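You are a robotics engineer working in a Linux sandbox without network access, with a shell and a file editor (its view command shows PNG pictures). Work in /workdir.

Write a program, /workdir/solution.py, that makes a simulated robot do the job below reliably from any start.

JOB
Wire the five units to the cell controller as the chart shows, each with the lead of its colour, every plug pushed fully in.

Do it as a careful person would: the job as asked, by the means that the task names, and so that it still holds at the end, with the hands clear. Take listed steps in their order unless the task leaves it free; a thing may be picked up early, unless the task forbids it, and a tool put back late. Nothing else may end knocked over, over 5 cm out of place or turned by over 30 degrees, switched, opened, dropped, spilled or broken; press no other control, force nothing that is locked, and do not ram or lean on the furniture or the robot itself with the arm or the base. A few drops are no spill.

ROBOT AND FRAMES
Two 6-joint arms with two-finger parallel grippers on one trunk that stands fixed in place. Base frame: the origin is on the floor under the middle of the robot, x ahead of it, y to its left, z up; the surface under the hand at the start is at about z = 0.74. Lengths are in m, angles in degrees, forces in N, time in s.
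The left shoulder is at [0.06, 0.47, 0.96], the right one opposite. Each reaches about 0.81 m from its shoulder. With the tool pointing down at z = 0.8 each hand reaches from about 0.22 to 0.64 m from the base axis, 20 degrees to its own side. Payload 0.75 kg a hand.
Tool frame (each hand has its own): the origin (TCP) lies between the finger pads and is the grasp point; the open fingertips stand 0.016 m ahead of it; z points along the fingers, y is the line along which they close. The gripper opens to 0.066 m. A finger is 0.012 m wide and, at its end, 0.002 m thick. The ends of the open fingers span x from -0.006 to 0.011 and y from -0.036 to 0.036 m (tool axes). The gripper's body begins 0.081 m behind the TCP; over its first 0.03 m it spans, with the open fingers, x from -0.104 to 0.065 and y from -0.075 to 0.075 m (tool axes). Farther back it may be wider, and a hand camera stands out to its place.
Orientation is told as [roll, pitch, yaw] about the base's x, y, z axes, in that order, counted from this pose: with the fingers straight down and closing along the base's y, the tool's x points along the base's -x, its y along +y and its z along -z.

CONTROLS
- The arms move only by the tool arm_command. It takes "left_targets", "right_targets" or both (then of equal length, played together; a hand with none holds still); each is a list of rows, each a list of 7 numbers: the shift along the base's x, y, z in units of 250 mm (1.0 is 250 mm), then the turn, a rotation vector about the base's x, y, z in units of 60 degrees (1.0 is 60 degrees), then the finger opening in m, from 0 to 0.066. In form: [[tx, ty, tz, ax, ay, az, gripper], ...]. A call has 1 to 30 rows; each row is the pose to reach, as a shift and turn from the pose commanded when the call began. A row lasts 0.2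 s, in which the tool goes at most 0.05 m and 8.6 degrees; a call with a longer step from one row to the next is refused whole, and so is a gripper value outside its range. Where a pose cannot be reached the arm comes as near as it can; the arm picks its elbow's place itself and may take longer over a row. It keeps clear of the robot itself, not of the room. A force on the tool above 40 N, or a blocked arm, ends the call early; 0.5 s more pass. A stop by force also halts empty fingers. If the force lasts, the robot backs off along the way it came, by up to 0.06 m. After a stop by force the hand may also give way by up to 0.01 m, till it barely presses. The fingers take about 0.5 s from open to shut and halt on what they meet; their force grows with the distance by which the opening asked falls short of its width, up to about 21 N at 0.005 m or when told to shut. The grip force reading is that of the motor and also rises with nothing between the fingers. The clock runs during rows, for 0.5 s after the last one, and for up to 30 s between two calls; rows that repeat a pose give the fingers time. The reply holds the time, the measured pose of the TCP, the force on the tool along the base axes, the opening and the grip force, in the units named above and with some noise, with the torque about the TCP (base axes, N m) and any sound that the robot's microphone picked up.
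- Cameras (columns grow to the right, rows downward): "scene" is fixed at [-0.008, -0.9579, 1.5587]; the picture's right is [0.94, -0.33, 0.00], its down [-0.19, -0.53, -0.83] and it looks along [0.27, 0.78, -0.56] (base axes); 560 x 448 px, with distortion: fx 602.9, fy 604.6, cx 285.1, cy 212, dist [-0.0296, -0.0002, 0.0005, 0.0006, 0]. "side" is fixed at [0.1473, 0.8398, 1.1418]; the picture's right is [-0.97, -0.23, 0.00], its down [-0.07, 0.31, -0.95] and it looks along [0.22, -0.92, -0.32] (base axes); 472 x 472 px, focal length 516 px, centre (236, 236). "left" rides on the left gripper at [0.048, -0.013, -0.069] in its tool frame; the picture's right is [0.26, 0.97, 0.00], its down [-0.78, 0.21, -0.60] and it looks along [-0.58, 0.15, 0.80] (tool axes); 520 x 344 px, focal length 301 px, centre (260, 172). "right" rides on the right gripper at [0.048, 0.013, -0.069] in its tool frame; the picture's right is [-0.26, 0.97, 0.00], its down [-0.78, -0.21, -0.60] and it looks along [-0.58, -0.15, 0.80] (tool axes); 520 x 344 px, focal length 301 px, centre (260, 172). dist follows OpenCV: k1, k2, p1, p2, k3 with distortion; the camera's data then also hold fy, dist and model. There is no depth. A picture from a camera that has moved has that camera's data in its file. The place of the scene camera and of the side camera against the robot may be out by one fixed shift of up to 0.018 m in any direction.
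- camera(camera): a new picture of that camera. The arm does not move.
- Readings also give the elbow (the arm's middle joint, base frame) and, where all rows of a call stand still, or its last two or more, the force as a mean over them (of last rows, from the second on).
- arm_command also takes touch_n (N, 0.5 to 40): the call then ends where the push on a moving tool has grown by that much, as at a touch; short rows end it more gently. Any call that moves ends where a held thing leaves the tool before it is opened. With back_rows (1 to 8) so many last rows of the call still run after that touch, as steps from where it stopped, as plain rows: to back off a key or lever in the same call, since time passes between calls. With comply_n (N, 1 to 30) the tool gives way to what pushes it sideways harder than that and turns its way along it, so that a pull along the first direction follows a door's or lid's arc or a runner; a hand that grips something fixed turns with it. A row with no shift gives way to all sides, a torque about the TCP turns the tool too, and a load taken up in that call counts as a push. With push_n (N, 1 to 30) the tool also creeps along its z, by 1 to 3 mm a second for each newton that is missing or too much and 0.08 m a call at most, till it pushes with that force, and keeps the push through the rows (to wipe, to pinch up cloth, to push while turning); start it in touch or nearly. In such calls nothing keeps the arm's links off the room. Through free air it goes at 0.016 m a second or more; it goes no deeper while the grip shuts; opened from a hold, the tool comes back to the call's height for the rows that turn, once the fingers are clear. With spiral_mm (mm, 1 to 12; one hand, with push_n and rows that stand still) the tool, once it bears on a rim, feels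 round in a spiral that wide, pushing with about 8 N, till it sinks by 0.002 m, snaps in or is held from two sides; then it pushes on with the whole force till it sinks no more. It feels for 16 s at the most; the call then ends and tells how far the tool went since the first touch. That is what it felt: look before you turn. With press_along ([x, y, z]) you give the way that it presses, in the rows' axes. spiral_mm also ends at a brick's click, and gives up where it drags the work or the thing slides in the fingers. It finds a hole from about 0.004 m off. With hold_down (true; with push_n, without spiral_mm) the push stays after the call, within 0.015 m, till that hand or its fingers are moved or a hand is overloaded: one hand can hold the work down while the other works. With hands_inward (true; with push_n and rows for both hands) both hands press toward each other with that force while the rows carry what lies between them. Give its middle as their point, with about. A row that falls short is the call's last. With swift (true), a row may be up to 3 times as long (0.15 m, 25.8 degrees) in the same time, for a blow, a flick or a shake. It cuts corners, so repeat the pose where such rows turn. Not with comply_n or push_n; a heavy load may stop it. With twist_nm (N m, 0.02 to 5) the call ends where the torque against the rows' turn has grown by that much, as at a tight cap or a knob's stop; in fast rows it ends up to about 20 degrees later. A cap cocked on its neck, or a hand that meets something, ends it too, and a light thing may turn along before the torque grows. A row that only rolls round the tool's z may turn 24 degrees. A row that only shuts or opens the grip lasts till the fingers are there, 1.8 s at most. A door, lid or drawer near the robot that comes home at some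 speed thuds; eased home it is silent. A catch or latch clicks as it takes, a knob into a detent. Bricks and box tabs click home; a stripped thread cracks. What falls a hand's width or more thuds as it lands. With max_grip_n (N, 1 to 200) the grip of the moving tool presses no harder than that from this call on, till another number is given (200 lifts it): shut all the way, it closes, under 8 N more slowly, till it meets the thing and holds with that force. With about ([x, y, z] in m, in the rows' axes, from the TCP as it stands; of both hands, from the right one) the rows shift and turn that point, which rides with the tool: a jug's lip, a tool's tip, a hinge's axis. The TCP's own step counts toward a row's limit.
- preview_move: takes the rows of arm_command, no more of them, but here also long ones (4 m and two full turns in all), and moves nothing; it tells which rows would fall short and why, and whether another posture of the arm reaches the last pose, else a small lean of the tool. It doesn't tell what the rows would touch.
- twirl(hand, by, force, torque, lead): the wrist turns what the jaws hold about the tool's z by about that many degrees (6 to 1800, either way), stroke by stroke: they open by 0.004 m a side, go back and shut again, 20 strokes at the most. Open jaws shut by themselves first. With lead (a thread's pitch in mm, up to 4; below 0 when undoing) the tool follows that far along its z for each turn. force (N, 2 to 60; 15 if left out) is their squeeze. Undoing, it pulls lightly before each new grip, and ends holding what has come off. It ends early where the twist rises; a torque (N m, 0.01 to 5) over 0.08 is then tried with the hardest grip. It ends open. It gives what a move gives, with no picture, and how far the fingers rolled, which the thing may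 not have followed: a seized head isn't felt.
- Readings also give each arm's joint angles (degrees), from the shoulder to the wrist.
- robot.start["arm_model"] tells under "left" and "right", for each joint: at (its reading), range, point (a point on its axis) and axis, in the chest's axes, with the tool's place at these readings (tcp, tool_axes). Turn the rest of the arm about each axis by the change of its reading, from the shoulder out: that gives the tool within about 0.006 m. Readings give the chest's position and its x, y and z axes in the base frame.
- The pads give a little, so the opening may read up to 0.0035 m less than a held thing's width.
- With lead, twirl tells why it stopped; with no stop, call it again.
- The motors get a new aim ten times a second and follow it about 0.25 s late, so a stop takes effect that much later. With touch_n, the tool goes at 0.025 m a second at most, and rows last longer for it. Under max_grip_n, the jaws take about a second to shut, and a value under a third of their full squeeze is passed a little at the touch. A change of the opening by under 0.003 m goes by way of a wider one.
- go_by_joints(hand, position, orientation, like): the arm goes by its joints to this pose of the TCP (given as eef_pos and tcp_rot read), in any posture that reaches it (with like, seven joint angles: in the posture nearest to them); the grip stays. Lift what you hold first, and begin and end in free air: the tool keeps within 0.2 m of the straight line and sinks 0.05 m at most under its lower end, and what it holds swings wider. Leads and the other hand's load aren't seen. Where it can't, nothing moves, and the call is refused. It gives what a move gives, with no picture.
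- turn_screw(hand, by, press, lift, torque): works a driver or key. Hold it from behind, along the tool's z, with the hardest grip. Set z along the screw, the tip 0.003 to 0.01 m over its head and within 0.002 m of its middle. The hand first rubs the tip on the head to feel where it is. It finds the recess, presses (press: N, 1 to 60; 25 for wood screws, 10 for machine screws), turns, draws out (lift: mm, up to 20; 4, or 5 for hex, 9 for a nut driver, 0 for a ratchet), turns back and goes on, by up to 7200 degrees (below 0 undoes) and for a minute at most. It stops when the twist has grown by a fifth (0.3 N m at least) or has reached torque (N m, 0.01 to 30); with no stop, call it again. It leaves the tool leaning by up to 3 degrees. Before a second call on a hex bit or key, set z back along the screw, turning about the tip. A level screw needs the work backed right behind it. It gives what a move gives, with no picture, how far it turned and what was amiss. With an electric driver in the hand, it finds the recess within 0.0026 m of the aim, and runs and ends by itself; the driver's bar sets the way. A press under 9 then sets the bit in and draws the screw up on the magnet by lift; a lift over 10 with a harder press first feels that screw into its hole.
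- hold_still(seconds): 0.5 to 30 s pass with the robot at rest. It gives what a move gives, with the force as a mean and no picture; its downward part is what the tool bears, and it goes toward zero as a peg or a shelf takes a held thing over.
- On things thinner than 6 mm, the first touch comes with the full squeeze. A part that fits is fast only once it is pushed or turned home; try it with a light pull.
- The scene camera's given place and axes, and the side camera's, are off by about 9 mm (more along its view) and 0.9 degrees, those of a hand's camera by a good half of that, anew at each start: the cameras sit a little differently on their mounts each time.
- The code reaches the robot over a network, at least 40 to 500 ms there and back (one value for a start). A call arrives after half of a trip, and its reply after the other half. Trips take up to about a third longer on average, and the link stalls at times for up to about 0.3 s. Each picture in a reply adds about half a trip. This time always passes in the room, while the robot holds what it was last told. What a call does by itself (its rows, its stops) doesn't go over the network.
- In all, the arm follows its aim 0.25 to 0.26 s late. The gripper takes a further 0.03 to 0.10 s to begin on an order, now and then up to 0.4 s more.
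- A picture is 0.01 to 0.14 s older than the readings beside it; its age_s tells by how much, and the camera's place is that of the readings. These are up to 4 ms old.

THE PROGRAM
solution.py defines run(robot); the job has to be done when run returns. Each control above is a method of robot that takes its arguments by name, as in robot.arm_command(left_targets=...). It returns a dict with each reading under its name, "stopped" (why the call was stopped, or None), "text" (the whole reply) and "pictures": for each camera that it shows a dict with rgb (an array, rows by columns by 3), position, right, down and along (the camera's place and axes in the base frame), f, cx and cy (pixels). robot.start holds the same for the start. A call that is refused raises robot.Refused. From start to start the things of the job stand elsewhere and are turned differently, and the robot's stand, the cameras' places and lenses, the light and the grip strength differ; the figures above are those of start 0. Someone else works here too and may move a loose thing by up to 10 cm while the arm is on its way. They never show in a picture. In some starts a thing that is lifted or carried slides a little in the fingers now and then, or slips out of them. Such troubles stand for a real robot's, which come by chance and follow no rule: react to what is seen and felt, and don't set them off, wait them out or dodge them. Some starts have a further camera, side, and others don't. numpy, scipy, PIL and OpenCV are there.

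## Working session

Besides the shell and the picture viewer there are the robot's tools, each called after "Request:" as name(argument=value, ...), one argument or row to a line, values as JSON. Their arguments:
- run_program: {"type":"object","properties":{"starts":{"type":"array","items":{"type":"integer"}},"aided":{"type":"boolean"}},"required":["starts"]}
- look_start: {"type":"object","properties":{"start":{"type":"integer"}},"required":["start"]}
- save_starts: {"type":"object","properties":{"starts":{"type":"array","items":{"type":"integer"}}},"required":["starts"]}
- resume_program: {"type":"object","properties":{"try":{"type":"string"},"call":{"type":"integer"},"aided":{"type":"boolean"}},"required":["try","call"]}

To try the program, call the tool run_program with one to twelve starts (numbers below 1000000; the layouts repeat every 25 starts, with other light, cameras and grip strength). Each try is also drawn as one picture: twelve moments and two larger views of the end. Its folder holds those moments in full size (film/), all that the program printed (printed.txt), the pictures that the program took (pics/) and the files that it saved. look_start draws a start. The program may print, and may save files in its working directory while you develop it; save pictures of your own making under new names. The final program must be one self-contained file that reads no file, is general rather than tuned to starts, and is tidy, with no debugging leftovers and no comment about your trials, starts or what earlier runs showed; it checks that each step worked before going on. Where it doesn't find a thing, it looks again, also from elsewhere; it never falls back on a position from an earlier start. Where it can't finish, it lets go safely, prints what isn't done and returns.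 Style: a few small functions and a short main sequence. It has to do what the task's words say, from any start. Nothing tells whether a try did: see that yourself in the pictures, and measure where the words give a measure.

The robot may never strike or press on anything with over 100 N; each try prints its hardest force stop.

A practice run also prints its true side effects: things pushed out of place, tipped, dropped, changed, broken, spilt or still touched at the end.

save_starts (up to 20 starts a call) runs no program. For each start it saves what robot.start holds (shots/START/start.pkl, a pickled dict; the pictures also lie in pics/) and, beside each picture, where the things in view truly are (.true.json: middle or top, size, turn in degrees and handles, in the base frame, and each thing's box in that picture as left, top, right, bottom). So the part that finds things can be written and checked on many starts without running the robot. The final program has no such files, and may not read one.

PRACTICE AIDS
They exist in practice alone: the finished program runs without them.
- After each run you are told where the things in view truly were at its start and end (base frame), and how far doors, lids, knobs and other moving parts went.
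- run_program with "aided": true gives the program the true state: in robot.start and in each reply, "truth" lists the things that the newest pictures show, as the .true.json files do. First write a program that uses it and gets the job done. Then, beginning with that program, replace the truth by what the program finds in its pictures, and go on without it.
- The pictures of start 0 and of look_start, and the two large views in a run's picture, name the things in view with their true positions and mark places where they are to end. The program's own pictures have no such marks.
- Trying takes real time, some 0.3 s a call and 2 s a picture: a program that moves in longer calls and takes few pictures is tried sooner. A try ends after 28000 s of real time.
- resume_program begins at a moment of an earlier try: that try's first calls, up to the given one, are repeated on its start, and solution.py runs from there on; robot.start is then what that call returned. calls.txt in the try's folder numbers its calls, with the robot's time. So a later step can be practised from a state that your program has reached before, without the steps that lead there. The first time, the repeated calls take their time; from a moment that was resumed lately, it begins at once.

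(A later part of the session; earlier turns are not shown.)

View /workdir/view/a.png

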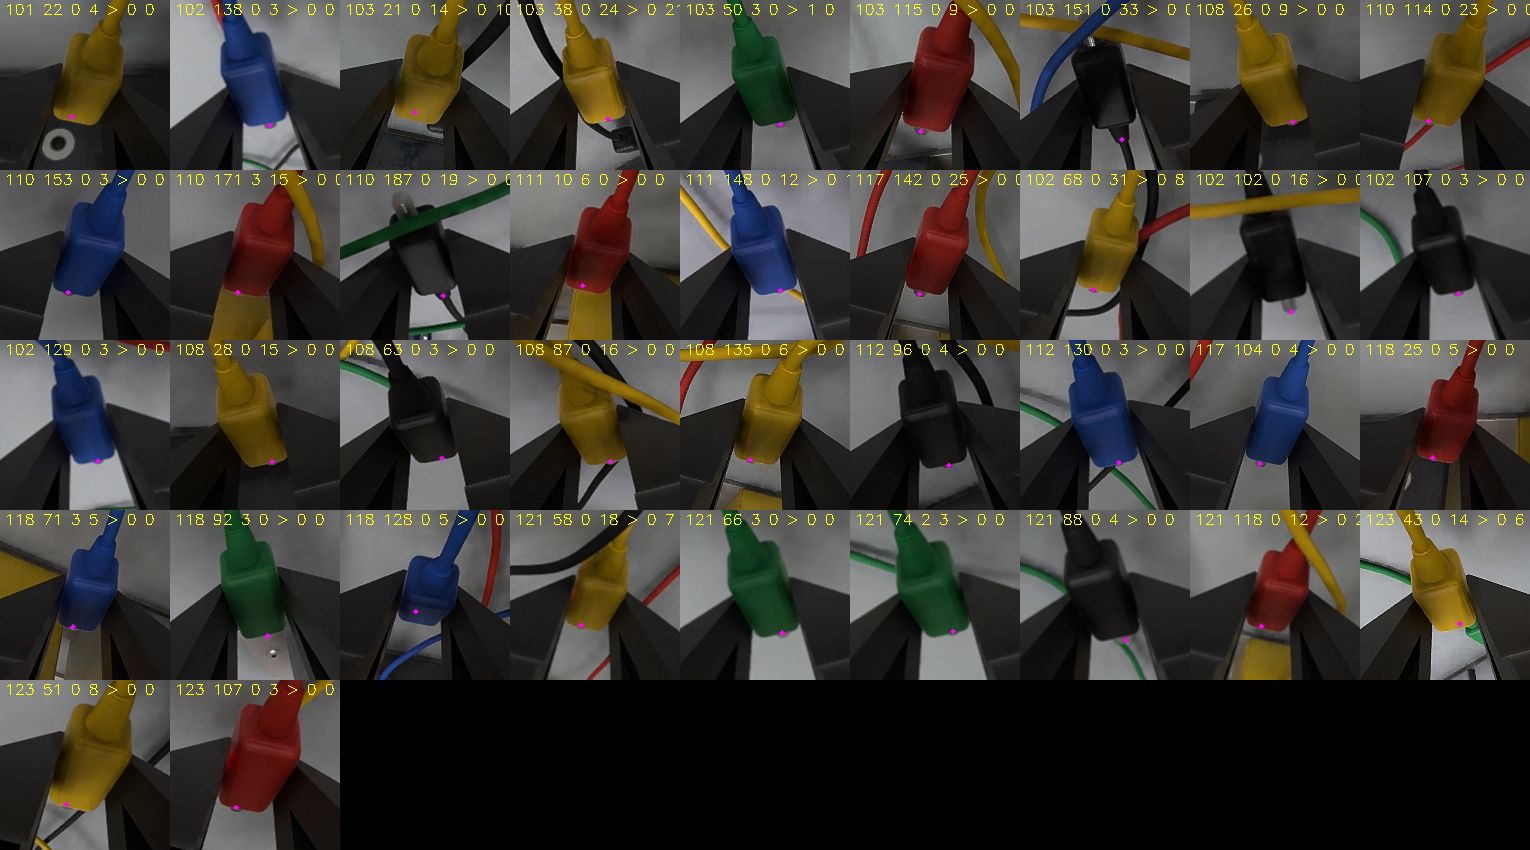

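```bash
cd /workdir && wc -l src/*.py && cat src/a_geom.py src/b_view.py
```

```text
  120 src/a_geom.py
  281 src/b_view.py
  163 src/c_plug.py
   62 src/d_chart.py
  186 src/e_arm.py
  167 src/f_plan.py
  551 src/g_job.py
 1530 total
"""Wire five units to the cell controller as the chart shows.

All places are in the bench frame: its origin lies on the table under the middle
of the controller's front face, x points into that face, y to the left and z up.
Each arm learns where it stands in that frame from its own hand camera.
"""
from contextlib import suppress
from copy import copy
from functools import lru_cache
from itertools import permutations

import cv2
import numpy as np
from numpy.linalg import inv, norm
from scipy.ndimage import gaussian_filter1d
from scipy.spatial import KDTree
from scipy.spatial.transform import Rotation

MM = 0.001
DEG = np.pi / 180

# The equipment: middle and half width of each box, and the sockets from left to right.
UNITS = {"SUPPLY": 0.320, "STOP": 0.215, "DOOR": -0.200, "LAMP": -0.275, "HORN": -0.350}
PORTS = {"24 V": 0.125, "IN 1": 0.075, "IN 2": 0.025,
         "OUT 1": -0.025, "OUT 2": -0.075, "OUT 3": -0.125}
SOCKETS = {**UNITS, **PORTS}
BOXES = [(0.320, 0.0446), (0.215, 0.0323), (0.0, 0.1493),
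         (-0.200, 0.0323), (-0.275, 0.0323), (-0.350, 0.0323)]
BOX_FOOT, BOX_TOP, BOX_FRONT, BOX_BACK = 0.0054, 0.0731, 0.0012, 0.0698
SOCKET_HEIGHT, HOLE_RADIUS, RING_RADIUS = 0.0417, 0.0033, 0.0074

# A plug, in its own frame: x points along the pin.
PLUG_HALF, PLUG_ROUNDING = 0.0075, 0.0033
PIN_TIP, PLUG_FRONT, PLUG_REAR, BOOT_END = 0.024, 0.014, -0.0151, -0.024
PIN_LENGTH = PIN_TIP - PLUG_FRONT
# The sheen on its rim makes a black plug look this much smaller.
BLACK_SIZE = np.diag([0.985, 0.97, 0.97, 1])

# A finger's outline from the hand camera, in the tool frame and from its pad outward.
FINGER = np.array([[17.9, 21.2, -30], [8.4, 1.85, 16], [7.5, 0, 16],
                   [-1.3, -0.1, 15.8], [-21.9, 5.6, -40]]) * MM

COLOURS = {"red": (1, -0.8, -0.2), "yellow": (0.3, 0.7, -1), "green": (-0.9, 1, -0.1),
           "blue": (-0.2, -0.8, 1), "black": (-1 / 3, -1 / 3, -1 / 3)}
HUES = {"red": 0, "yellow": 45, "green": 140, "blue": 220}


class Trouble(Exception):
    """A step did not work."""


# A fit to a picture that shows nothing of its model ends in one of the other errors.
FAULTS = (Trouble, ValueError, IndexError, cv2.error)


# ---------------------------------------------------------------- geometry

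def pose(place=(0, 0, 0), turn=(0, 0, 0)):
    """The 4 x 4 pose with this place and this rotation vector."""
    matrix = np.eye(4)
    matrix[:3, :3] = cv2.Rodrigues(np.array(turn, float))[0]
    matrix[:3, 3] = place
    return matrix


def flat_pose(x, y, z, yaw):
    return pose((x, y, z), (0, 0, yaw))


def yaw_of(frame):
    return np.arctan2(frame[1, 0], frame[0, 0])


def apply(frame, points):
    return np.asarray(points) @ frame[:3, :3].T + frame[:3, 3]


def gap(goal, start):
    """Shift and rotation vector that lead from one pose to another."""
    turn = Rotation.from_matrix(goal[:3, :3] @ start[:3, :3].T).as_rotvec()
    return np.r_[goal[:3, 3] - start[:3, 3], turn]


def shifted(frame, step):
    """The pose moved by a shift and turned about its own origin, along the outer axes."""
    moved = pose(frame[:3, 3] + step[:3], step[3:] if len(step) > 3 else (0, 0, 0))
    moved[:3, :3] = moved[:3, :3] @ frame[:3, :3]
    return moved


def circle(x, radius, count=16):
    angles = np.linspace(0, 2 * np.pi, count, endpoint=False)
    return np.c_[np.full(count, x), radius * np.cos(angles), radius * np.sin(angles)]


def line_marks(start, end, count):
    """Points along a line, each with the line's direction."""
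    start, end = np.array(start), np.array(end)
    points = start + np.linspace(0.1, 0.9, count)[:, None] * (end - start)
    return np.c_[points, np.tile((end - start) / norm(end - start), (count, 1))]


def block(xs, ys, zs):
    return np.stack(np.meshgrid(xs, ys, zs, indexing="ij"), -1).reshape(-1, 3)


def plug_parts():
    """Points on the rounded body and on the boot of a plug."""
    ball = np.vstack([circle(np.sin(a), np.cos(a), 12) for a in np.linspace(-1.5, 1.5, 9) + 0.02])
    core = np.where(ball > 0, (PLUG_FRONT, PLUG_HALF, PLUG_HALF), (PLUG_REAR, -PLUG_HALF, -PLUG_HALF))
    body = core + PLUG_ROUNDING * (ball - np.where(ball > 0, 1, -1))
    return body, np.vstack([circle(PLUG_REAR, 0.0044), circle(BOOT_END, 0.0029)])


PLUG_PARTS = plug_parts()
FAR_DOUBT = (0.004, 0.004, 0.0005, DEG, DEG, 8 * DEG)
LYING_DOUBT = (0.002, 0.002, 0.0005, DEG, DEG, 3 * DEG)
TILTED_DOUBT = (0.002, 0.002, 0.0012, 8 * DEG, 5 * DEG, 4 * DEG)
HELD_DOUBT = (0.0015, 0.0007, 0.0015, 1.5 * DEG, 3 * DEG, 1.5 * DEG)
SEATED_DOUBT = (0.005, 0.0005, 0.0005, 10 * DEG, 2 * DEG, 2 * DEG)


# ---------------------------------------------------------------- pictures

class View:
    """A hand camera's picture, with the camera's pose in the bench frame."""

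    def __init__(self, picture, white):
        self.rgb = (picture["rgb"] / white).astype(np.float32)
        self.hue, saturation, self.bright = cv2.split(
            cv2.cvtColor(cv2.GaussianBlur(self.rgb, (0, 0), 0.8), cv2.COLOR_RGB2HSV))
        self.tint = saturation * self.bright / (self.bright + 0.1)
        self.focal = picture["f"]
        self.centre = np.array([picture["cx"], picture["cy"]]) - 0.5
        self.clear = np.ones(self.rgb.shape[:2], np.float32)
        self.camera = np.eye(4)
        self.seen = []

    def pixels(self, points, frame=None):
        """Where points show; frame leads from their frame to the camera's."""
        local = apply(inv(self.camera) if frame is None else frame, points)
        return local[..., :2] / np.maximum(local[..., 2:], 0.005) * self.focal + self.centre

    def matrix(self):
        """The 3 x 4 matrix that projects points of the bench frame."""
        return np.c_[np.diag([self.focal, self.focal, 1])[:, :2], np.r_[self.centre, 1]] @ inv(self.camera)[:3]

    def normals(self, marks, frame):
        points, along = marks[:, :3], marks[:, 3:]
        step = self.pixels(points + 1e-4 * along, frame) - self.pixels(points, frame)
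        return step[:, ::-1] * (1, -1) / (norm(step, axis=1)[:, None] + 1e-9)

    def tone(self, colour):
        """An image that is high on a lead of this colour, evened out for shade."""
        return self.rgb @ np.float32(COLOURS[colour]) / (cv2.blur(self.bright, (31, 31)) + 0.15)

    @lru_cache(maxsize=10)
    def likeness(self, colour):
        """How much each pixel looks like a lead of this colour, from 0 to 1."""
        size = int(0.04 * self.focal / max(self.camera[2, 3], 0.09))
        if colour == "black":
            around = cv2.morphologyEx(self.bright, cv2.MORPH_CLOSE, np.ones((size, size), np.uint8))
            return ramp(self.bright / (around + 0.02), 0.72, 0.52) * ramp(self.tint, 0.3, 0.2)
        chroma = self.tint * (self.bright + 0.1) * (abs((self.hue - HUES[colour] + 180) % 360 - 180) < 26)
        peak = cv2.dilate(chroma, np.ones((size // 4, size // 4), np.uint8))
        return ramp(chroma / (peak + 0.01), 0.3, 0.55) * ramp(self.tint, 0.12, 0.22)

    def others(self, colour, among=COLOURS):
        """How much each pixel looks like a lead of another colour."""
        images = [self.likeness(name) for name in among if name != colour]
        return np.max(images, 0) * (ramp(self.tint, 0.22, 0.3) if colour == "black" else 1)

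    @lru_cache(maxsize=2)
    def covered(self, colour):
        """Where other coloured leads show, also where their colour blends with this one."""
        own, others, patch = self.likeness(colour), self.others(colour, HUES), np.ones((7, 7))
        blend = cv2.morphologyEx(np.maximum(own, others), cv2.MORPH_CLOSE, patch) - own
        return np.maximum(others, np.minimum(blend, cv2.dilate(others, patch, iterations=2)))


def camera_pose(picture):
    axes = np.transpose([picture[key] for key in ("right", "down", "along")])
    return pose(picture["position"], Rotation.from_matrix(axes).as_rotvec())


def ramp(values, low, high):
    return np.clip((values - low) / (high - low), 0, 1)


def sample(image, pixels):
    """Values of an image at pixels; zero outside it."""
    grid = np.clip(pixels, -1e4, 1e4).astype(np.float32).reshape(len(pixels), -1, 2)
    values = cv2.remap(image, grid, None, cv2.INTER_LINEAR)
    return values.reshape(pixels.shape[:-1] + image.shape[2:])


def paint(image, pixels, value, margin=0):
    """Fill the convex hull of these pixels."""
    hull = cv2.convexHull(np.round(np.clip(pixels, -3000, 3000) * 8).astype(np.int32))
    cv2.fillConvexPoly(image, hull, value, shift=3)
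    if margin:
        cv2.polylines(image, [hull], True, value, 2 * margin, shift=3)


def edge_offsets(view, image, pixels, normals, reach, falling):
    """Distance along each normal to the strongest edge, and how far to trust it."""
    steps = np.arange(-reach - 1.5, reach + 1.6, 0.5)
    line = pixels[:, None] + normals[:, None] * steps[:, None]
    slope = gaussian_filter1d(sample(image, line), 1.5, axis=1, order=1)
    strength = -slope if falling else norm(slope, axis=2)
    strength = strength * (sample(view.clear, line) > 0.99)
    before, top, after = strength[:, :-2], strength[:, 1:-1], strength[:, 2:]
    peaks = top * (top >= before) * (top >= after) * (np.minimum(before, after) > 0)
    best = (peaks * (1 - 0.4 * (steps[1:-1] / (reach + 0.5)) ** 2)).argmax(1)
    before, top, after = (values[np.arange(len(best)), best] for values in (before, peaks, after))
    offsets = steps[best + 1] + 0.25 * (before - after) / np.minimum(before - 2 * top + after, -1e-6)
    return np.where(top > 0, offsets, 0), ramp(top, 0.008, 0.028)


def refine(view, frame_of, state, prior, cover, matches):
    """Robust least squares: move the state till model points lie on what was matched to them.

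    matches holds the points, and for each a direction in the picture, the matched
    distance along it, a weight and the miss (pixels) beyond which it counts little.
    """
    points, normals, distances, weights, scale = matches

    def misses(x):
        return (view.pixels(points, frame_of(x)) * normals).sum(1) - distances

    miss, stiffness = misses(state), inv(cover)
    slopes = np.array([misses(state + 1e-6 * d) - miss for d in np.eye(len(state))]).T / 1e-6
    step = np.zeros(len(state))
    for widen in (4, 2, 1, 1):
        trust = weights / (1 + ((miss + slopes @ step) / (scale * widen)) ** 2) ** 2
        known = stiffness + slopes.T @ (slopes * trust[:, None])
        step = -np.linalg.solve(known, slopes.T @ (trust * miss) + stiffness @ (state - prior))
    return state + step, inv(known), trust


def fit_edges(view, image, outline, frame_of, state, prior, cover, reaches):
    """Fit a model's outline to a picture's edges; gives state, covariance and each point's fit."""
    for reach in reaches:
        frame = frame_of(state)
        points, normals, weights = outline(frame)
        pixels = view.pixels(points, frame)
        offsets, found = edge_offsets(view, image, pixels, normals, reach, image.ndim == 2)
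        distances = (pixels * normals).sum(1) + offsets
        matches = (points, normals, distances, weights * found, 0.4 + reach / 3)
        state, left, trust = refine(view, frame_of, state, prior, cover, matches)
    return state, left, np.sqrt(trust / weights)[sample(view.clear, pixels) > 0.99]


def best_guess(score, state, spread, rounds=5, count=300):
    """Random search around a state, narrowing in on the highest score."""
    random = np.random.default_rng(0)
    state, spread = np.array(state, float), np.array(spread, float)
    for _ in range(rounds):
        tries = np.vstack([state, state + spread * random.uniform(-1, 1, (count, len(state)))])
        scores = [score(x) for x in tries]
        state, spread = tries[np.argmax(scores)], spread / 2
    return state, max(scores)


def contrast(view, image, points, outward, frame, step):
    """How much higher the image is just inside an outline than just outside it."""
    sides = view.pixels(points, frame) + step * outward * np.array([-1, 1])[:, None, None]
    inside, outside = sample(image, sides)
    return (np.clip(inside - outside, -0.5, 0.5) * sample(view.clear, sides).min(0)).mean()


# ---------------------------------------------------------------- fingers

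def finger_points(opening):
    return [(FINGER + (0, opening / 2, 0)) * (1, side, 1) for side in (1, -1)]


def fit_mount(view, mount, opening):
    """Correct the camera's pose on the hand by the outline of the open fingers."""
    marks = []
    for points, order in zip(finger_points(opening), (-1, 1)):
        for index, count in ((0, 16), (2, 6), (3, 16)):
            marks.append(line_marks(*points[index:index + 2][::order], count))
    marks = np.vstack(marks)
    dark = -np.log(view.rgb.mean(2) + 0.15)
    blurred = cv2.GaussianBlur(dark, (0, 0), 2.5)
    outward = view.normals(marks, inv(mount))

    def frame_of(x):
        return inv(shifted(mount, x))

    shift = best_guess(lambda x: contrast(view, blurred, marks[:, :3], outward, frame_of(x), 5),
                       np.zeros(3), [0.016] * 3, count=1000)[0]
    state, _, fit = fit_edges(
        view, -view.rgb.mean(2), lambda frame: (marks[:, :3], view.normals(marks, frame), 1.0), frame_of,
        np.r_[shift, 0, 0, 0], np.zeros(6), np.diag([0.008] * 3 + [0.3 * DEG] * 3) ** 2, (6, 4, 2, 2))
    return shifted(mount, state), fit.mean()


def hide_fingers(view, mount, opening):
    for points, side in zip(finger_points(opening), (1, -1)):
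        root = np.array([[0.024, 0.010, -0.045], [0.03, 0.05, -0.045], [-0.03, 0.008, -0.06], [-0.03, 0.05, -0.06]])
        root = (root + (0, opening / 2, 0)) * (1, side, 1)
        paint(view.clear, view.pixels(points, inv(mount)), 0, 2)
        paint(view.clear, view.pixels(np.vstack([points[[0, 4]], root]), inv(mount)), 0, 2)


# ---------------------------------------------------------------- equipment

def socket_place(name):
    return np.array([0, SOCKETS[name], SOCKET_HEIGHT])


def equipment_marks(sockets, eye):
    """Points on the rings of these sockets and on the boxes' edges, with weights."""
    marks, weights = [], []
    for name in sockets:
        for x, radius in ((-0.0003, HOLE_RADIUS), (0, RING_RADIUS)):
            ring = circle(x, radius)
            marks.append(np.c_[ring + socket_place(name), np.cross((1, 0, 0), ring) / radius])
            plain = radius == HOLE_RADIUS or name in PORTS or name == "STOP"
            weights += [1.0 if plain else 0.2] * len(ring)
    for middle, half in BOXES:
        left, right, count = middle + half, middle - half, int(half / 0.005)
        lines = [((x, left, BOX_TOP), (x, right, BOX_TOP), count) for x in (BOX_FRONT, BOX_BACK)]
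        lines += [((BOX_FRONT, y, BOX_FOOT), (BOX_FRONT, y, BOX_TOP), 6) for y in (left, right)]
        lines += [((BOX_FRONT, y, BOX_TOP), (BOX_BACK, y, BOX_TOP), 6) for y in (left, right)]
        marks += [line_marks(*line) for line in lines]
    marks = np.vstack(marks)
    weights = np.r_[weights, np.full(len(marks) - len(weights), 0.3)]
    shown = (marks[:, 0] < 0.005) | (eye[2] > BOX_TOP + 0.03)
    return marks[shown], weights[shown]


def find_socket(view, name, reach):
    """The pixel of a socket's middle, looked for within reach (m) of its expected place."""
    cell, half = 0.0005, 14
    steps = np.arange(-half - int(reach / cell), half + int(reach / cell) + 1) * cell
    pixels = view.pixels(socket_place(name) + block([0], steps, steps)).reshape(len(steps), -1, 2)
    radius = np.hypot(*np.mgrid[-half:half + 1, -half:half + 1]) * cell
    disc = np.float32(radius < 0.0068)
    pattern = np.float32(np.clip((radius - HOLE_RADIUS) / 0.0012 + 0.5, 0, 1))
    pattern = (pattern - pattern[disc > 0].mean()) * disc
    patch = sample(view.rgb.min(2), pixels)
    total, squares, clear = (cv2.matchTemplate(image, disc, cv2.TM_CCORR) for image in
                             (patch, patch ** 2, sample(view.clear, pixels)))
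    spread = np.sqrt(np.maximum(squares - total ** 2 / disc.sum(), 0.05 ** 2 * disc.sum()))
    match = cv2.matchTemplate(patch, pattern, cv2.TM_CCORR) / spread / norm(pattern)
    match *= clear > 0.93 * disc.sum()
    row, column = np.unravel_index(match.argmax(), match.shape)
    return pixels[row + half, column + half] if match.max() > 0.82 else None


def guess_bench(view):
    """Rough x, y and yaw of the equipment in the frame of the view's camera pose."""
    dark, yellow = ramp(view.bright, 0.62, 0.42) * ramp(view.tint, 0.3, 0.2), view.likeness("yellow")
    maps = np.dstack([dark, yellow, 1 - np.maximum(dark, yellow)]) - 0.5
    maps = cv2.GaussianBlur(maps * view.clear[..., None], (0, 0), 2)
    ys = np.arange(-0.38, 0.37, 0.01)
    top = block([0.01, 0.03, 0.055], ys, [BOX_TOP])
    points = np.vstack([top, block([0], ys, [0.015, 0.028]), block([-0.012, 0.13], ys, [0])])
    kind = np.where(abs(points[:, 1]) < 0.15, 0, np.where(abs(points[:, 1] - UNITS["STOP"]) < 0.033, 1, 2))
    kind[points[:, 2] == 0] = 2
    wanted = np.eye(3)[kind] * (1, 3, 0.5)

    def score(x):
        return (sample(maps, view.pixels(apply(flat_pose(x[0], x[1], 0, x[2]), points))) * wanted).sum()

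    return best_guess(score, np.zeros(3), (0.09, 0.16, 7 * DEG), count=1500)[0]


def fit_equipment(view, camera_of, state, cover, sockets):
    """Update an arm's calibration by the sockets and boxes in its picture."""
    def frame_of(x):
        return inv(camera_of(x))

    prior, view.camera = state, camera_of(state)
    tries = np.random.default_rng(0).multivariate_normal(state, cover, 30)
    frames = [view.camera @ frame_of(x) for x in tries]
    found, sure = {}, []
    for name in sockets:
        place = socket_place(name)
        doubt = np.std([apply(frame, place) for frame in frames], 0).max()
        pixel = find_socket(view, name, np.clip(4 * doubt, 0.008, 0.02))
        if pixel is not None:
            found[name] = pixel
        elif doubt < 0.0012:
            sure.append(name)
    view.seen = list(found)
    if found:
        points = np.repeat([socket_place(name) for name in found], 2, 0)
        matches = (points, np.tile(np.eye(2), (len(found), 1)), np.ravel(list(found.values())), 1.0, 8)
        for _ in range(3):
            state = refine(view, frame_of, state, prior, cover, matches)[0]
    if found or sure or view.camera[2, 3] > 0.2:
        marks, weights = equipment_marks(view.seen + sure, view.camera[:3, 3])
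        state, cover, _ = fit_edges(
            view, view.rgb, lambda frame: (marks[:, :3], view.normals(marks, frame), weights),
            frame_of, state, prior, cover, (4, 3, 2, 2))
    view.camera = camera_of(state)
    return state, cover
```

```bash
cd /workdir && cat src/c_plug.py src/d_chart.py
```

```text
# ---------------------------------------------------------------- plugs

def plug_outline(view, frame):
    """Points on a plug's outline as the camera sees it, their outward normals and weights."""
    hulls = [cv2.convexHull(np.float32(view.pixels(part, frame)), returnPoints=False)[:, 0] for part in PLUG_PARTS]
    points, normals = [], []
    for index, part in enumerate(PLUG_PARTS):
        corners = part[np.r_[hulls[index], hulls[index][0]]]
        pixels = view.pixels(corners, frame)
        lengths = np.r_[0, np.cumsum(norm(np.diff(pixels, axis=0), axis=1))]
        other = np.float32(view.pixels(PLUG_PARTS[1 - index][hulls[1 - index]], frame))
        for length in np.linspace(0, lengths[-1], (64, 24)[index], endpoint=False):
            k = np.searchsorted(lengths, length, "right") - 1
            share = (length - lengths[k]) / (lengths[k + 1] - lengths[k])
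            along = (pixels[k + 1] - pixels[k]) / (lengths[k + 1] - lengths[k])
            point = corners[k] + share * (corners[k + 1] - corners[k])
            covered = cv2.pointPolygonTest(other, tuple(map(float, view.pixels(point, frame))), True) > -1
            if not covered and point[0] > BOOT_END + 0.001:
                points.append(point)
                normals.append((along[1], -along[0]))
    points = np.array(points)
    return points, np.array(normals), np.where(points[:, 0] < PLUG_REAR, 0.5, 1.0)


def hide_plug(view, plug):
    for part in PLUG_PARTS:
        paint(view.clear, view.pixels(apply(plug, part)), 0, 3)


def fit_plug(view, colour, guess, doubt):
    """A plug's pose from its outline near a guess, and the share of the outline that fits.

    doubt tells how far the guess may be off, along and about the plug's own axes.
    """
    size = BLACK_SIZE if colour == "black" else np.eye(4)

    def frame_of(x):
        return inv(view.camera) @ guess @ pose(x[:3], x[3:]) @ size

    state, _, fit = fit_edges(
        view, view.tone(colour), lambda frame: plug_outline(view, frame), frame_of,
        np.zeros(6), np.zeros(6), np.diag(np.square(doubt)), (4, 3, 2, 2))
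    return guess @ pose(state[:3], state[3:]), fit.sum() / max(len(fit), 30)


def track_plug(view, colour, guess, doubt, spread):
    """As fit_plug, but it also searches within spread, in case the plug has moved."""
    frame = inv(view.camera) @ guess
    points, outward, _ = plug_outline(view, frame)
    step = np.clip(0.0012 * view.focal / norm(frame[:3, 3]), 2, 4)
    image = cv2.GaussianBlur(view.tone(colour), (0, 0), step / 2)
    x = best_guess(lambda x: contrast(view, image, points, outward, frame @ pose(x[:3], x[3:]), step),
                   np.zeros(6), spread, count=250)[0]
    near, far = (fit_plug(view, colour, start, doubt) for start in (guess, guess @ pose(x[:3], x[3:])))
    return far if far[1] > near[1] + 0.06 else near


def without_others(view, colour):
    """The same picture with the other coloured leads marked as not clear."""
    view = copy(view)
    view.clear = view.clear * (cv2.dilate(view.covered(colour), np.ones((3, 3))) < 0.5)
    return view


def track_lying(view, colour, guess, reach):
    """As track_plug, for a plug on the table: it may stand on an edge, and other leads may cross it."""
    view = without_others(view, colour)
    spread = (reach, reach, 0, 0, 0, 20 * reach)
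    best = track_plug(view, colour, levelled(guess), LYING_DOUBT, spread)
    for roll in np.radians([15, -15, 35, -35]) if best[1] < 0.75 else []:
        tilted = levelled(guess) @ pose((0, 0, PLUG_HALF * (abs(np.sin(roll)) + np.cos(roll) - 1)), (roll, 0, 0))
        plug, fit = fit_plug(view, colour, track_plug(view, colour, tilted, LYING_DOUBT, spread)[0], TILTED_DOUBT)
        best = max(best, (plug, fit - 0.05), key=lambda item: item[1])
    return best


def lead_across(view, colour, plug):
    """Whether another lead shows on top of a plug."""
    top = view.pixels(apply(plug, block(np.linspace(-0.012, 0.011, 12), np.linspace(-0.005, 0.005, 8), [PLUG_HALF])))
    return (sample(view.others(colour), top) * sample(view.clear, top)).mean() > 0.1


def follow_lead(view, colour, plug, count):
    """Poses every 6 mm along a lying plug's lead, heading toward the plug, and how plainly it shows at each."""
    image = np.maximum(view.likeness(colour) * view.clear, 0.4 * np.maximum(view.covered(colour), 1 - view.clear))
    point, heading, frames, scores = apply(plug, (PLUG_REAR, 0, -0.003)), yaw_of(plug), [], []
    for index in range(count):
        turns = np.radians(np.arange(-40, 41, 5) if index else [0])
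        ways = -np.c_[np.cos(heading + turns), np.sin(heading + turns), 0 * turns]
        along = sample(image, view.pixels(point + ways[:, None] * np.arange(0.004, 0.017, 0.002)[:, None])).mean(1)
        best = (along - 0.3 * turns ** 2).argmax()
        if along[best] < 0.3 or point[0] > -0.012:
            break
        point, heading = point + 0.006 * ways[best], heading + turns[best]
        frames.append(flat_pose(*point[:2], PLUG_HALF, heading))
        scores.append(along[best])
    return frames, scores


def end_for_end(plug):
    return plug @ flat_pose(PLUG_FRONT + PLUG_REAR, 0, 0, np.pi)


def right_way_round(view, colour, plug):
    """Whether a lying plug's lead leaves it at the rear, as far as the picture tells."""
    rear, front = (sum(follow_lead(view, colour, way, 6)[1]) for way in (plug, end_for_end(plug)))
    return front < rear + 1.4


def lying_plugs(view, colour, least):
    """The plugs of a colour that lie on the table in this view and score more than least, as (pose, score)."""
    signs = (np.maximum(2 * view.likeness(colour), 1.2 * view.covered(colour)) - 1) * view.clear
    xs, ys, eye = np.arange(-0.4, 0.05, MM), np.arange(-0.56, 0.56, MM), view.camera[:3, 3]
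    ground = view.matrix() @ np.array([[0, MM, xs[0]], [MM, 0, ys[0]], [0, 0, PLUG_HALF], [0, 0, 1]])
    plan = cv2.warpPerspective(signs, ground, (len(ys), len(xs)), flags=cv2.WARP_INVERSE_MAP | cv2.INTER_LINEAR)
    plan[eye[0] + (xs - eye[0]) * eye[2] / (eye[2] - PLUG_HALF) > -0.003] = 0
    blobs = cv2.blur(plan, (11, 11)) - 0.7 * np.maximum(cv2.blur(plan, (61, 61)) + 0.3, 0)
    blobs[-50:] = blobs[:50] = blobs[:, -50:] = blobs[:, :50] = -1
    plugs = []
    for _ in range(4):
        row, column = np.unravel_index(blobs.argmax(), blobs.shape)
        if blobs[row, column] < least:
            break
        patch = plan[row - 50:row + 51, column - 50:column + 51]
        plug, score = match_plug(view, patch, np.array([xs[row], ys[column], PLUG_HALF]))
        cv2.circle(blobs, (int(column), int(row)), 14, -1, -1)
        whole = sample(view.clear, view.pixels(apply(plug, block([-0.03, -0.015, 0, 0.018], [-0.01, 0, 0.01], [0]))))
        if score > least and whole.mean() > 0.8 and all(norm(gap(plug, other)[:3]) > 0.013 for other, _ in plugs):
            plug = plug if right_way_round(view, colour, plug) else end_for_end(plug)
            plug, fit = track_plug(without_others(view, colour), colour, plug, FAR_DOUBT, (0.006, 0, 0, 0, 0, 0))
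            plugs.append((levelled(plug), min(score, fit - 0.08)))
    return [(plug, score) for plug, score in plugs if score > least]


def levelled(plug):
    return flat_pose(*plug[:2, 3], PLUG_HALF, yaw_of(plug))


def match_plug(view, patch, middle):
    """The best pose of a plug in a patch of a plan view of the table, and its score."""
    eye, best = view.camera[:3, 3], (None, -np.inf)
    lead = np.vstack([circle(BOOT_END, 0.002), circle(BOOT_END - 0.008, 0.002)])
    for yaw in np.arange(0, 360, 7.5) * DEG:
        shape = np.zeros((71, 71), np.float32)
        for part in (*PLUG_PARTS, lead):
            rays = apply(flat_pose(*middle, yaw), part) - eye
            flat = eye + rays * (middle[2] - eye[2]) / rays[:, 2:] - middle
            paint(shape, flat[:, 1::-1] / MM + 35, 1)
        rim = cv2.dilate(shape, np.ones((9, 9))) - shape
        scores = cv2.matchTemplate(patch, (shape - 0.3 * rim) / (shape + 0.3 * rim).sum(), cv2.TM_CCORR)
        if scores.max() > best[1]:
            row, column = np.unravel_index(scores.argmax(), scores.shape)
            best = flat_pose(*middle + np.array([row - 15, column - 15, 0]) * MM, yaw), scores.max()
    return best


def lead_points(view, colour):
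    """Points on the table, in front of the equipment, that have a lead's colour."""
    points = block(np.arange(-0.35, -0.01, 0.003), np.arange(-0.45, 0.45, 0.003), [0.003])
    pixels = view.pixels(points).reshape(-1, 300, 2)
    return points[sample(view.likeness(colour) * view.clear, pixels).ravel() > 0.4]


# ---------------------------------------------------------------- chart

# The sheet leans back; on it, y runs to the left of its middle and z up from its lower edge.
CHART_LEAN = 25 * DEG
BAND_HALF, BAND_FOOT, BAND_TOP = 0.193, 0.188, 0.258
UNIT_COLUMNS = dict(zip(UNITS, np.linspace(0.158, -0.158, len(UNITS))))
PORT_COLUMNS = dict(zip(PORTS, np.linspace(0.157, -0.157, len(PORTS))))
LINE_HEIGHTS = (0.121, 0.128, 0.178, 0.182)


def find_chart(view):
    """The sheet's pose, by its dark band and its yellow field."""
    def sheet_at(x):
        return flat_pose(x[0], x[1], 0, x[2]) @ pose(turn=(0, CHART_LEAN, 0))

    dark, yellow = ramp(view.bright, 0.75, 0.5) * ramp(view.tint, 0.3, 0.2), view.likeness("yellow")
    maps = np.dstack([dark, yellow, 1 - np.maximum(dark, yellow)]) - 0.5
    maps = cv2.GaussianBlur(maps * view.clear[..., None], (0, 0), 2)
    points = block([0], np.linspace(-0.203, 0.203, 30), [0.065, 0.09, 0.108, 0.135, 0.178, 0.195, 0.21, 0.25, 0.265])
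    band = (abs(points[:, 1]) < BAND_HALF) & (points[:, 2] > BAND_FOOT) & (points[:, 2] < BAND_TOP)
    field = (abs(points[:, 1] - UNIT_COLUMNS["STOP"]) < 0.035) & (points[:, 2] < 0.115)
    wanted = np.c_[band, 3 * field, ~band & ~field]
    guess = sheet_at(best_guess(lambda x: (sample(maps, view.pixels(apply(sheet_at(x), points))) * wanted).sum(),
                                (0.125, 0, 0), (0.09, 0.28, 16 * DEG), count=2000)[0])
    corners = block([0], [BAND_HALF, -BAND_HALF], [BAND_FOOT, BAND_TOP])[[0, 1, 3, 2, 0]]
    marks = np.vstack([line_marks(*corners[k:k + 2], count) for k, count in enumerate((12, 24, 12, 24))])
    state = fit_edges(
        view, -view.bright, lambda frame: (marks[:, :3], view.normals(marks, frame), 1.0),
        lambda x: inv(view.camera) @ guess @ pose(x[:3], x[3:]), np.zeros(6), np.zeros(6),
        np.diag([0.01, 0.01, 0.006, 2 * DEG, 2 * DEG, 4 * DEG]) ** 2, (6, 4, 2, 2))[0]
    return guess @ pose(state[:3], state[3:])


def drawn_line(view, sheet, unit, port):
    """How plainly the chart joins a unit to a port, and the colour along that way against the paper's."""
    heights = np.linspace(LINE_HEIGHTS[0], LINE_HEIGHTS[-1], 40)
    ys = np.interp(heights, LINE_HEIGHTS, np.repeat([UNIT_COLUMNS[unit], PORT_COLUMNS[port]], 2))
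    around = block([0], *[np.linspace(-0.003, 0.003, 3)] * 2)
    pixels = view.pixels(apply(sheet, np.c_[0 * ys, ys, heights][:, None] + around))
    paper = sample(view.rgb, view.pixels(apply(sheet, block([0], np.linspace(-0.18, 0.18, 20), heights[::4]))))
    ink = sample(view.rgb, pixels) / np.percentile(paper, 70, axis=0)
    strength = (1 - ink.min(2)) * (sample(view.clear, pixels) > 0.99)
    return np.percentile(strength.max(1), 15), np.median(ink[np.arange(len(ink)), strength.argmax(1)], 0)


def colour_name(ink):
    hue, saturation, _ = cv2.cvtColor(np.float32([[ink]]), cv2.COLOR_RGB2HSV)[0, 0]
    return "black" if saturation < 0.22 else min(HUES, key=lambda name: abs((hue - HUES[name] + 180) % 360 - 180))


def chart_wiring(view, sheet):
    """The colour of the lead for each socket that the chart uses; None unless all lines are plain."""
    wiring = {}
    for unit in UNITS:
        lines = {port: drawn_line(view, sheet, unit, port) for port in PORTS}
        port, second = sorted(lines, key=lambda name: -lines[name][0])[:2]
        if lines[port][0] < 0.15 + max(lines[second][0], 0.1):
            return None
        wiring[unit] = wiring[port] = colour_name(lines[port][1])
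    return wiring if sorted(wiring.values()) == sorted(2 * list(COLOURS)) else None
```

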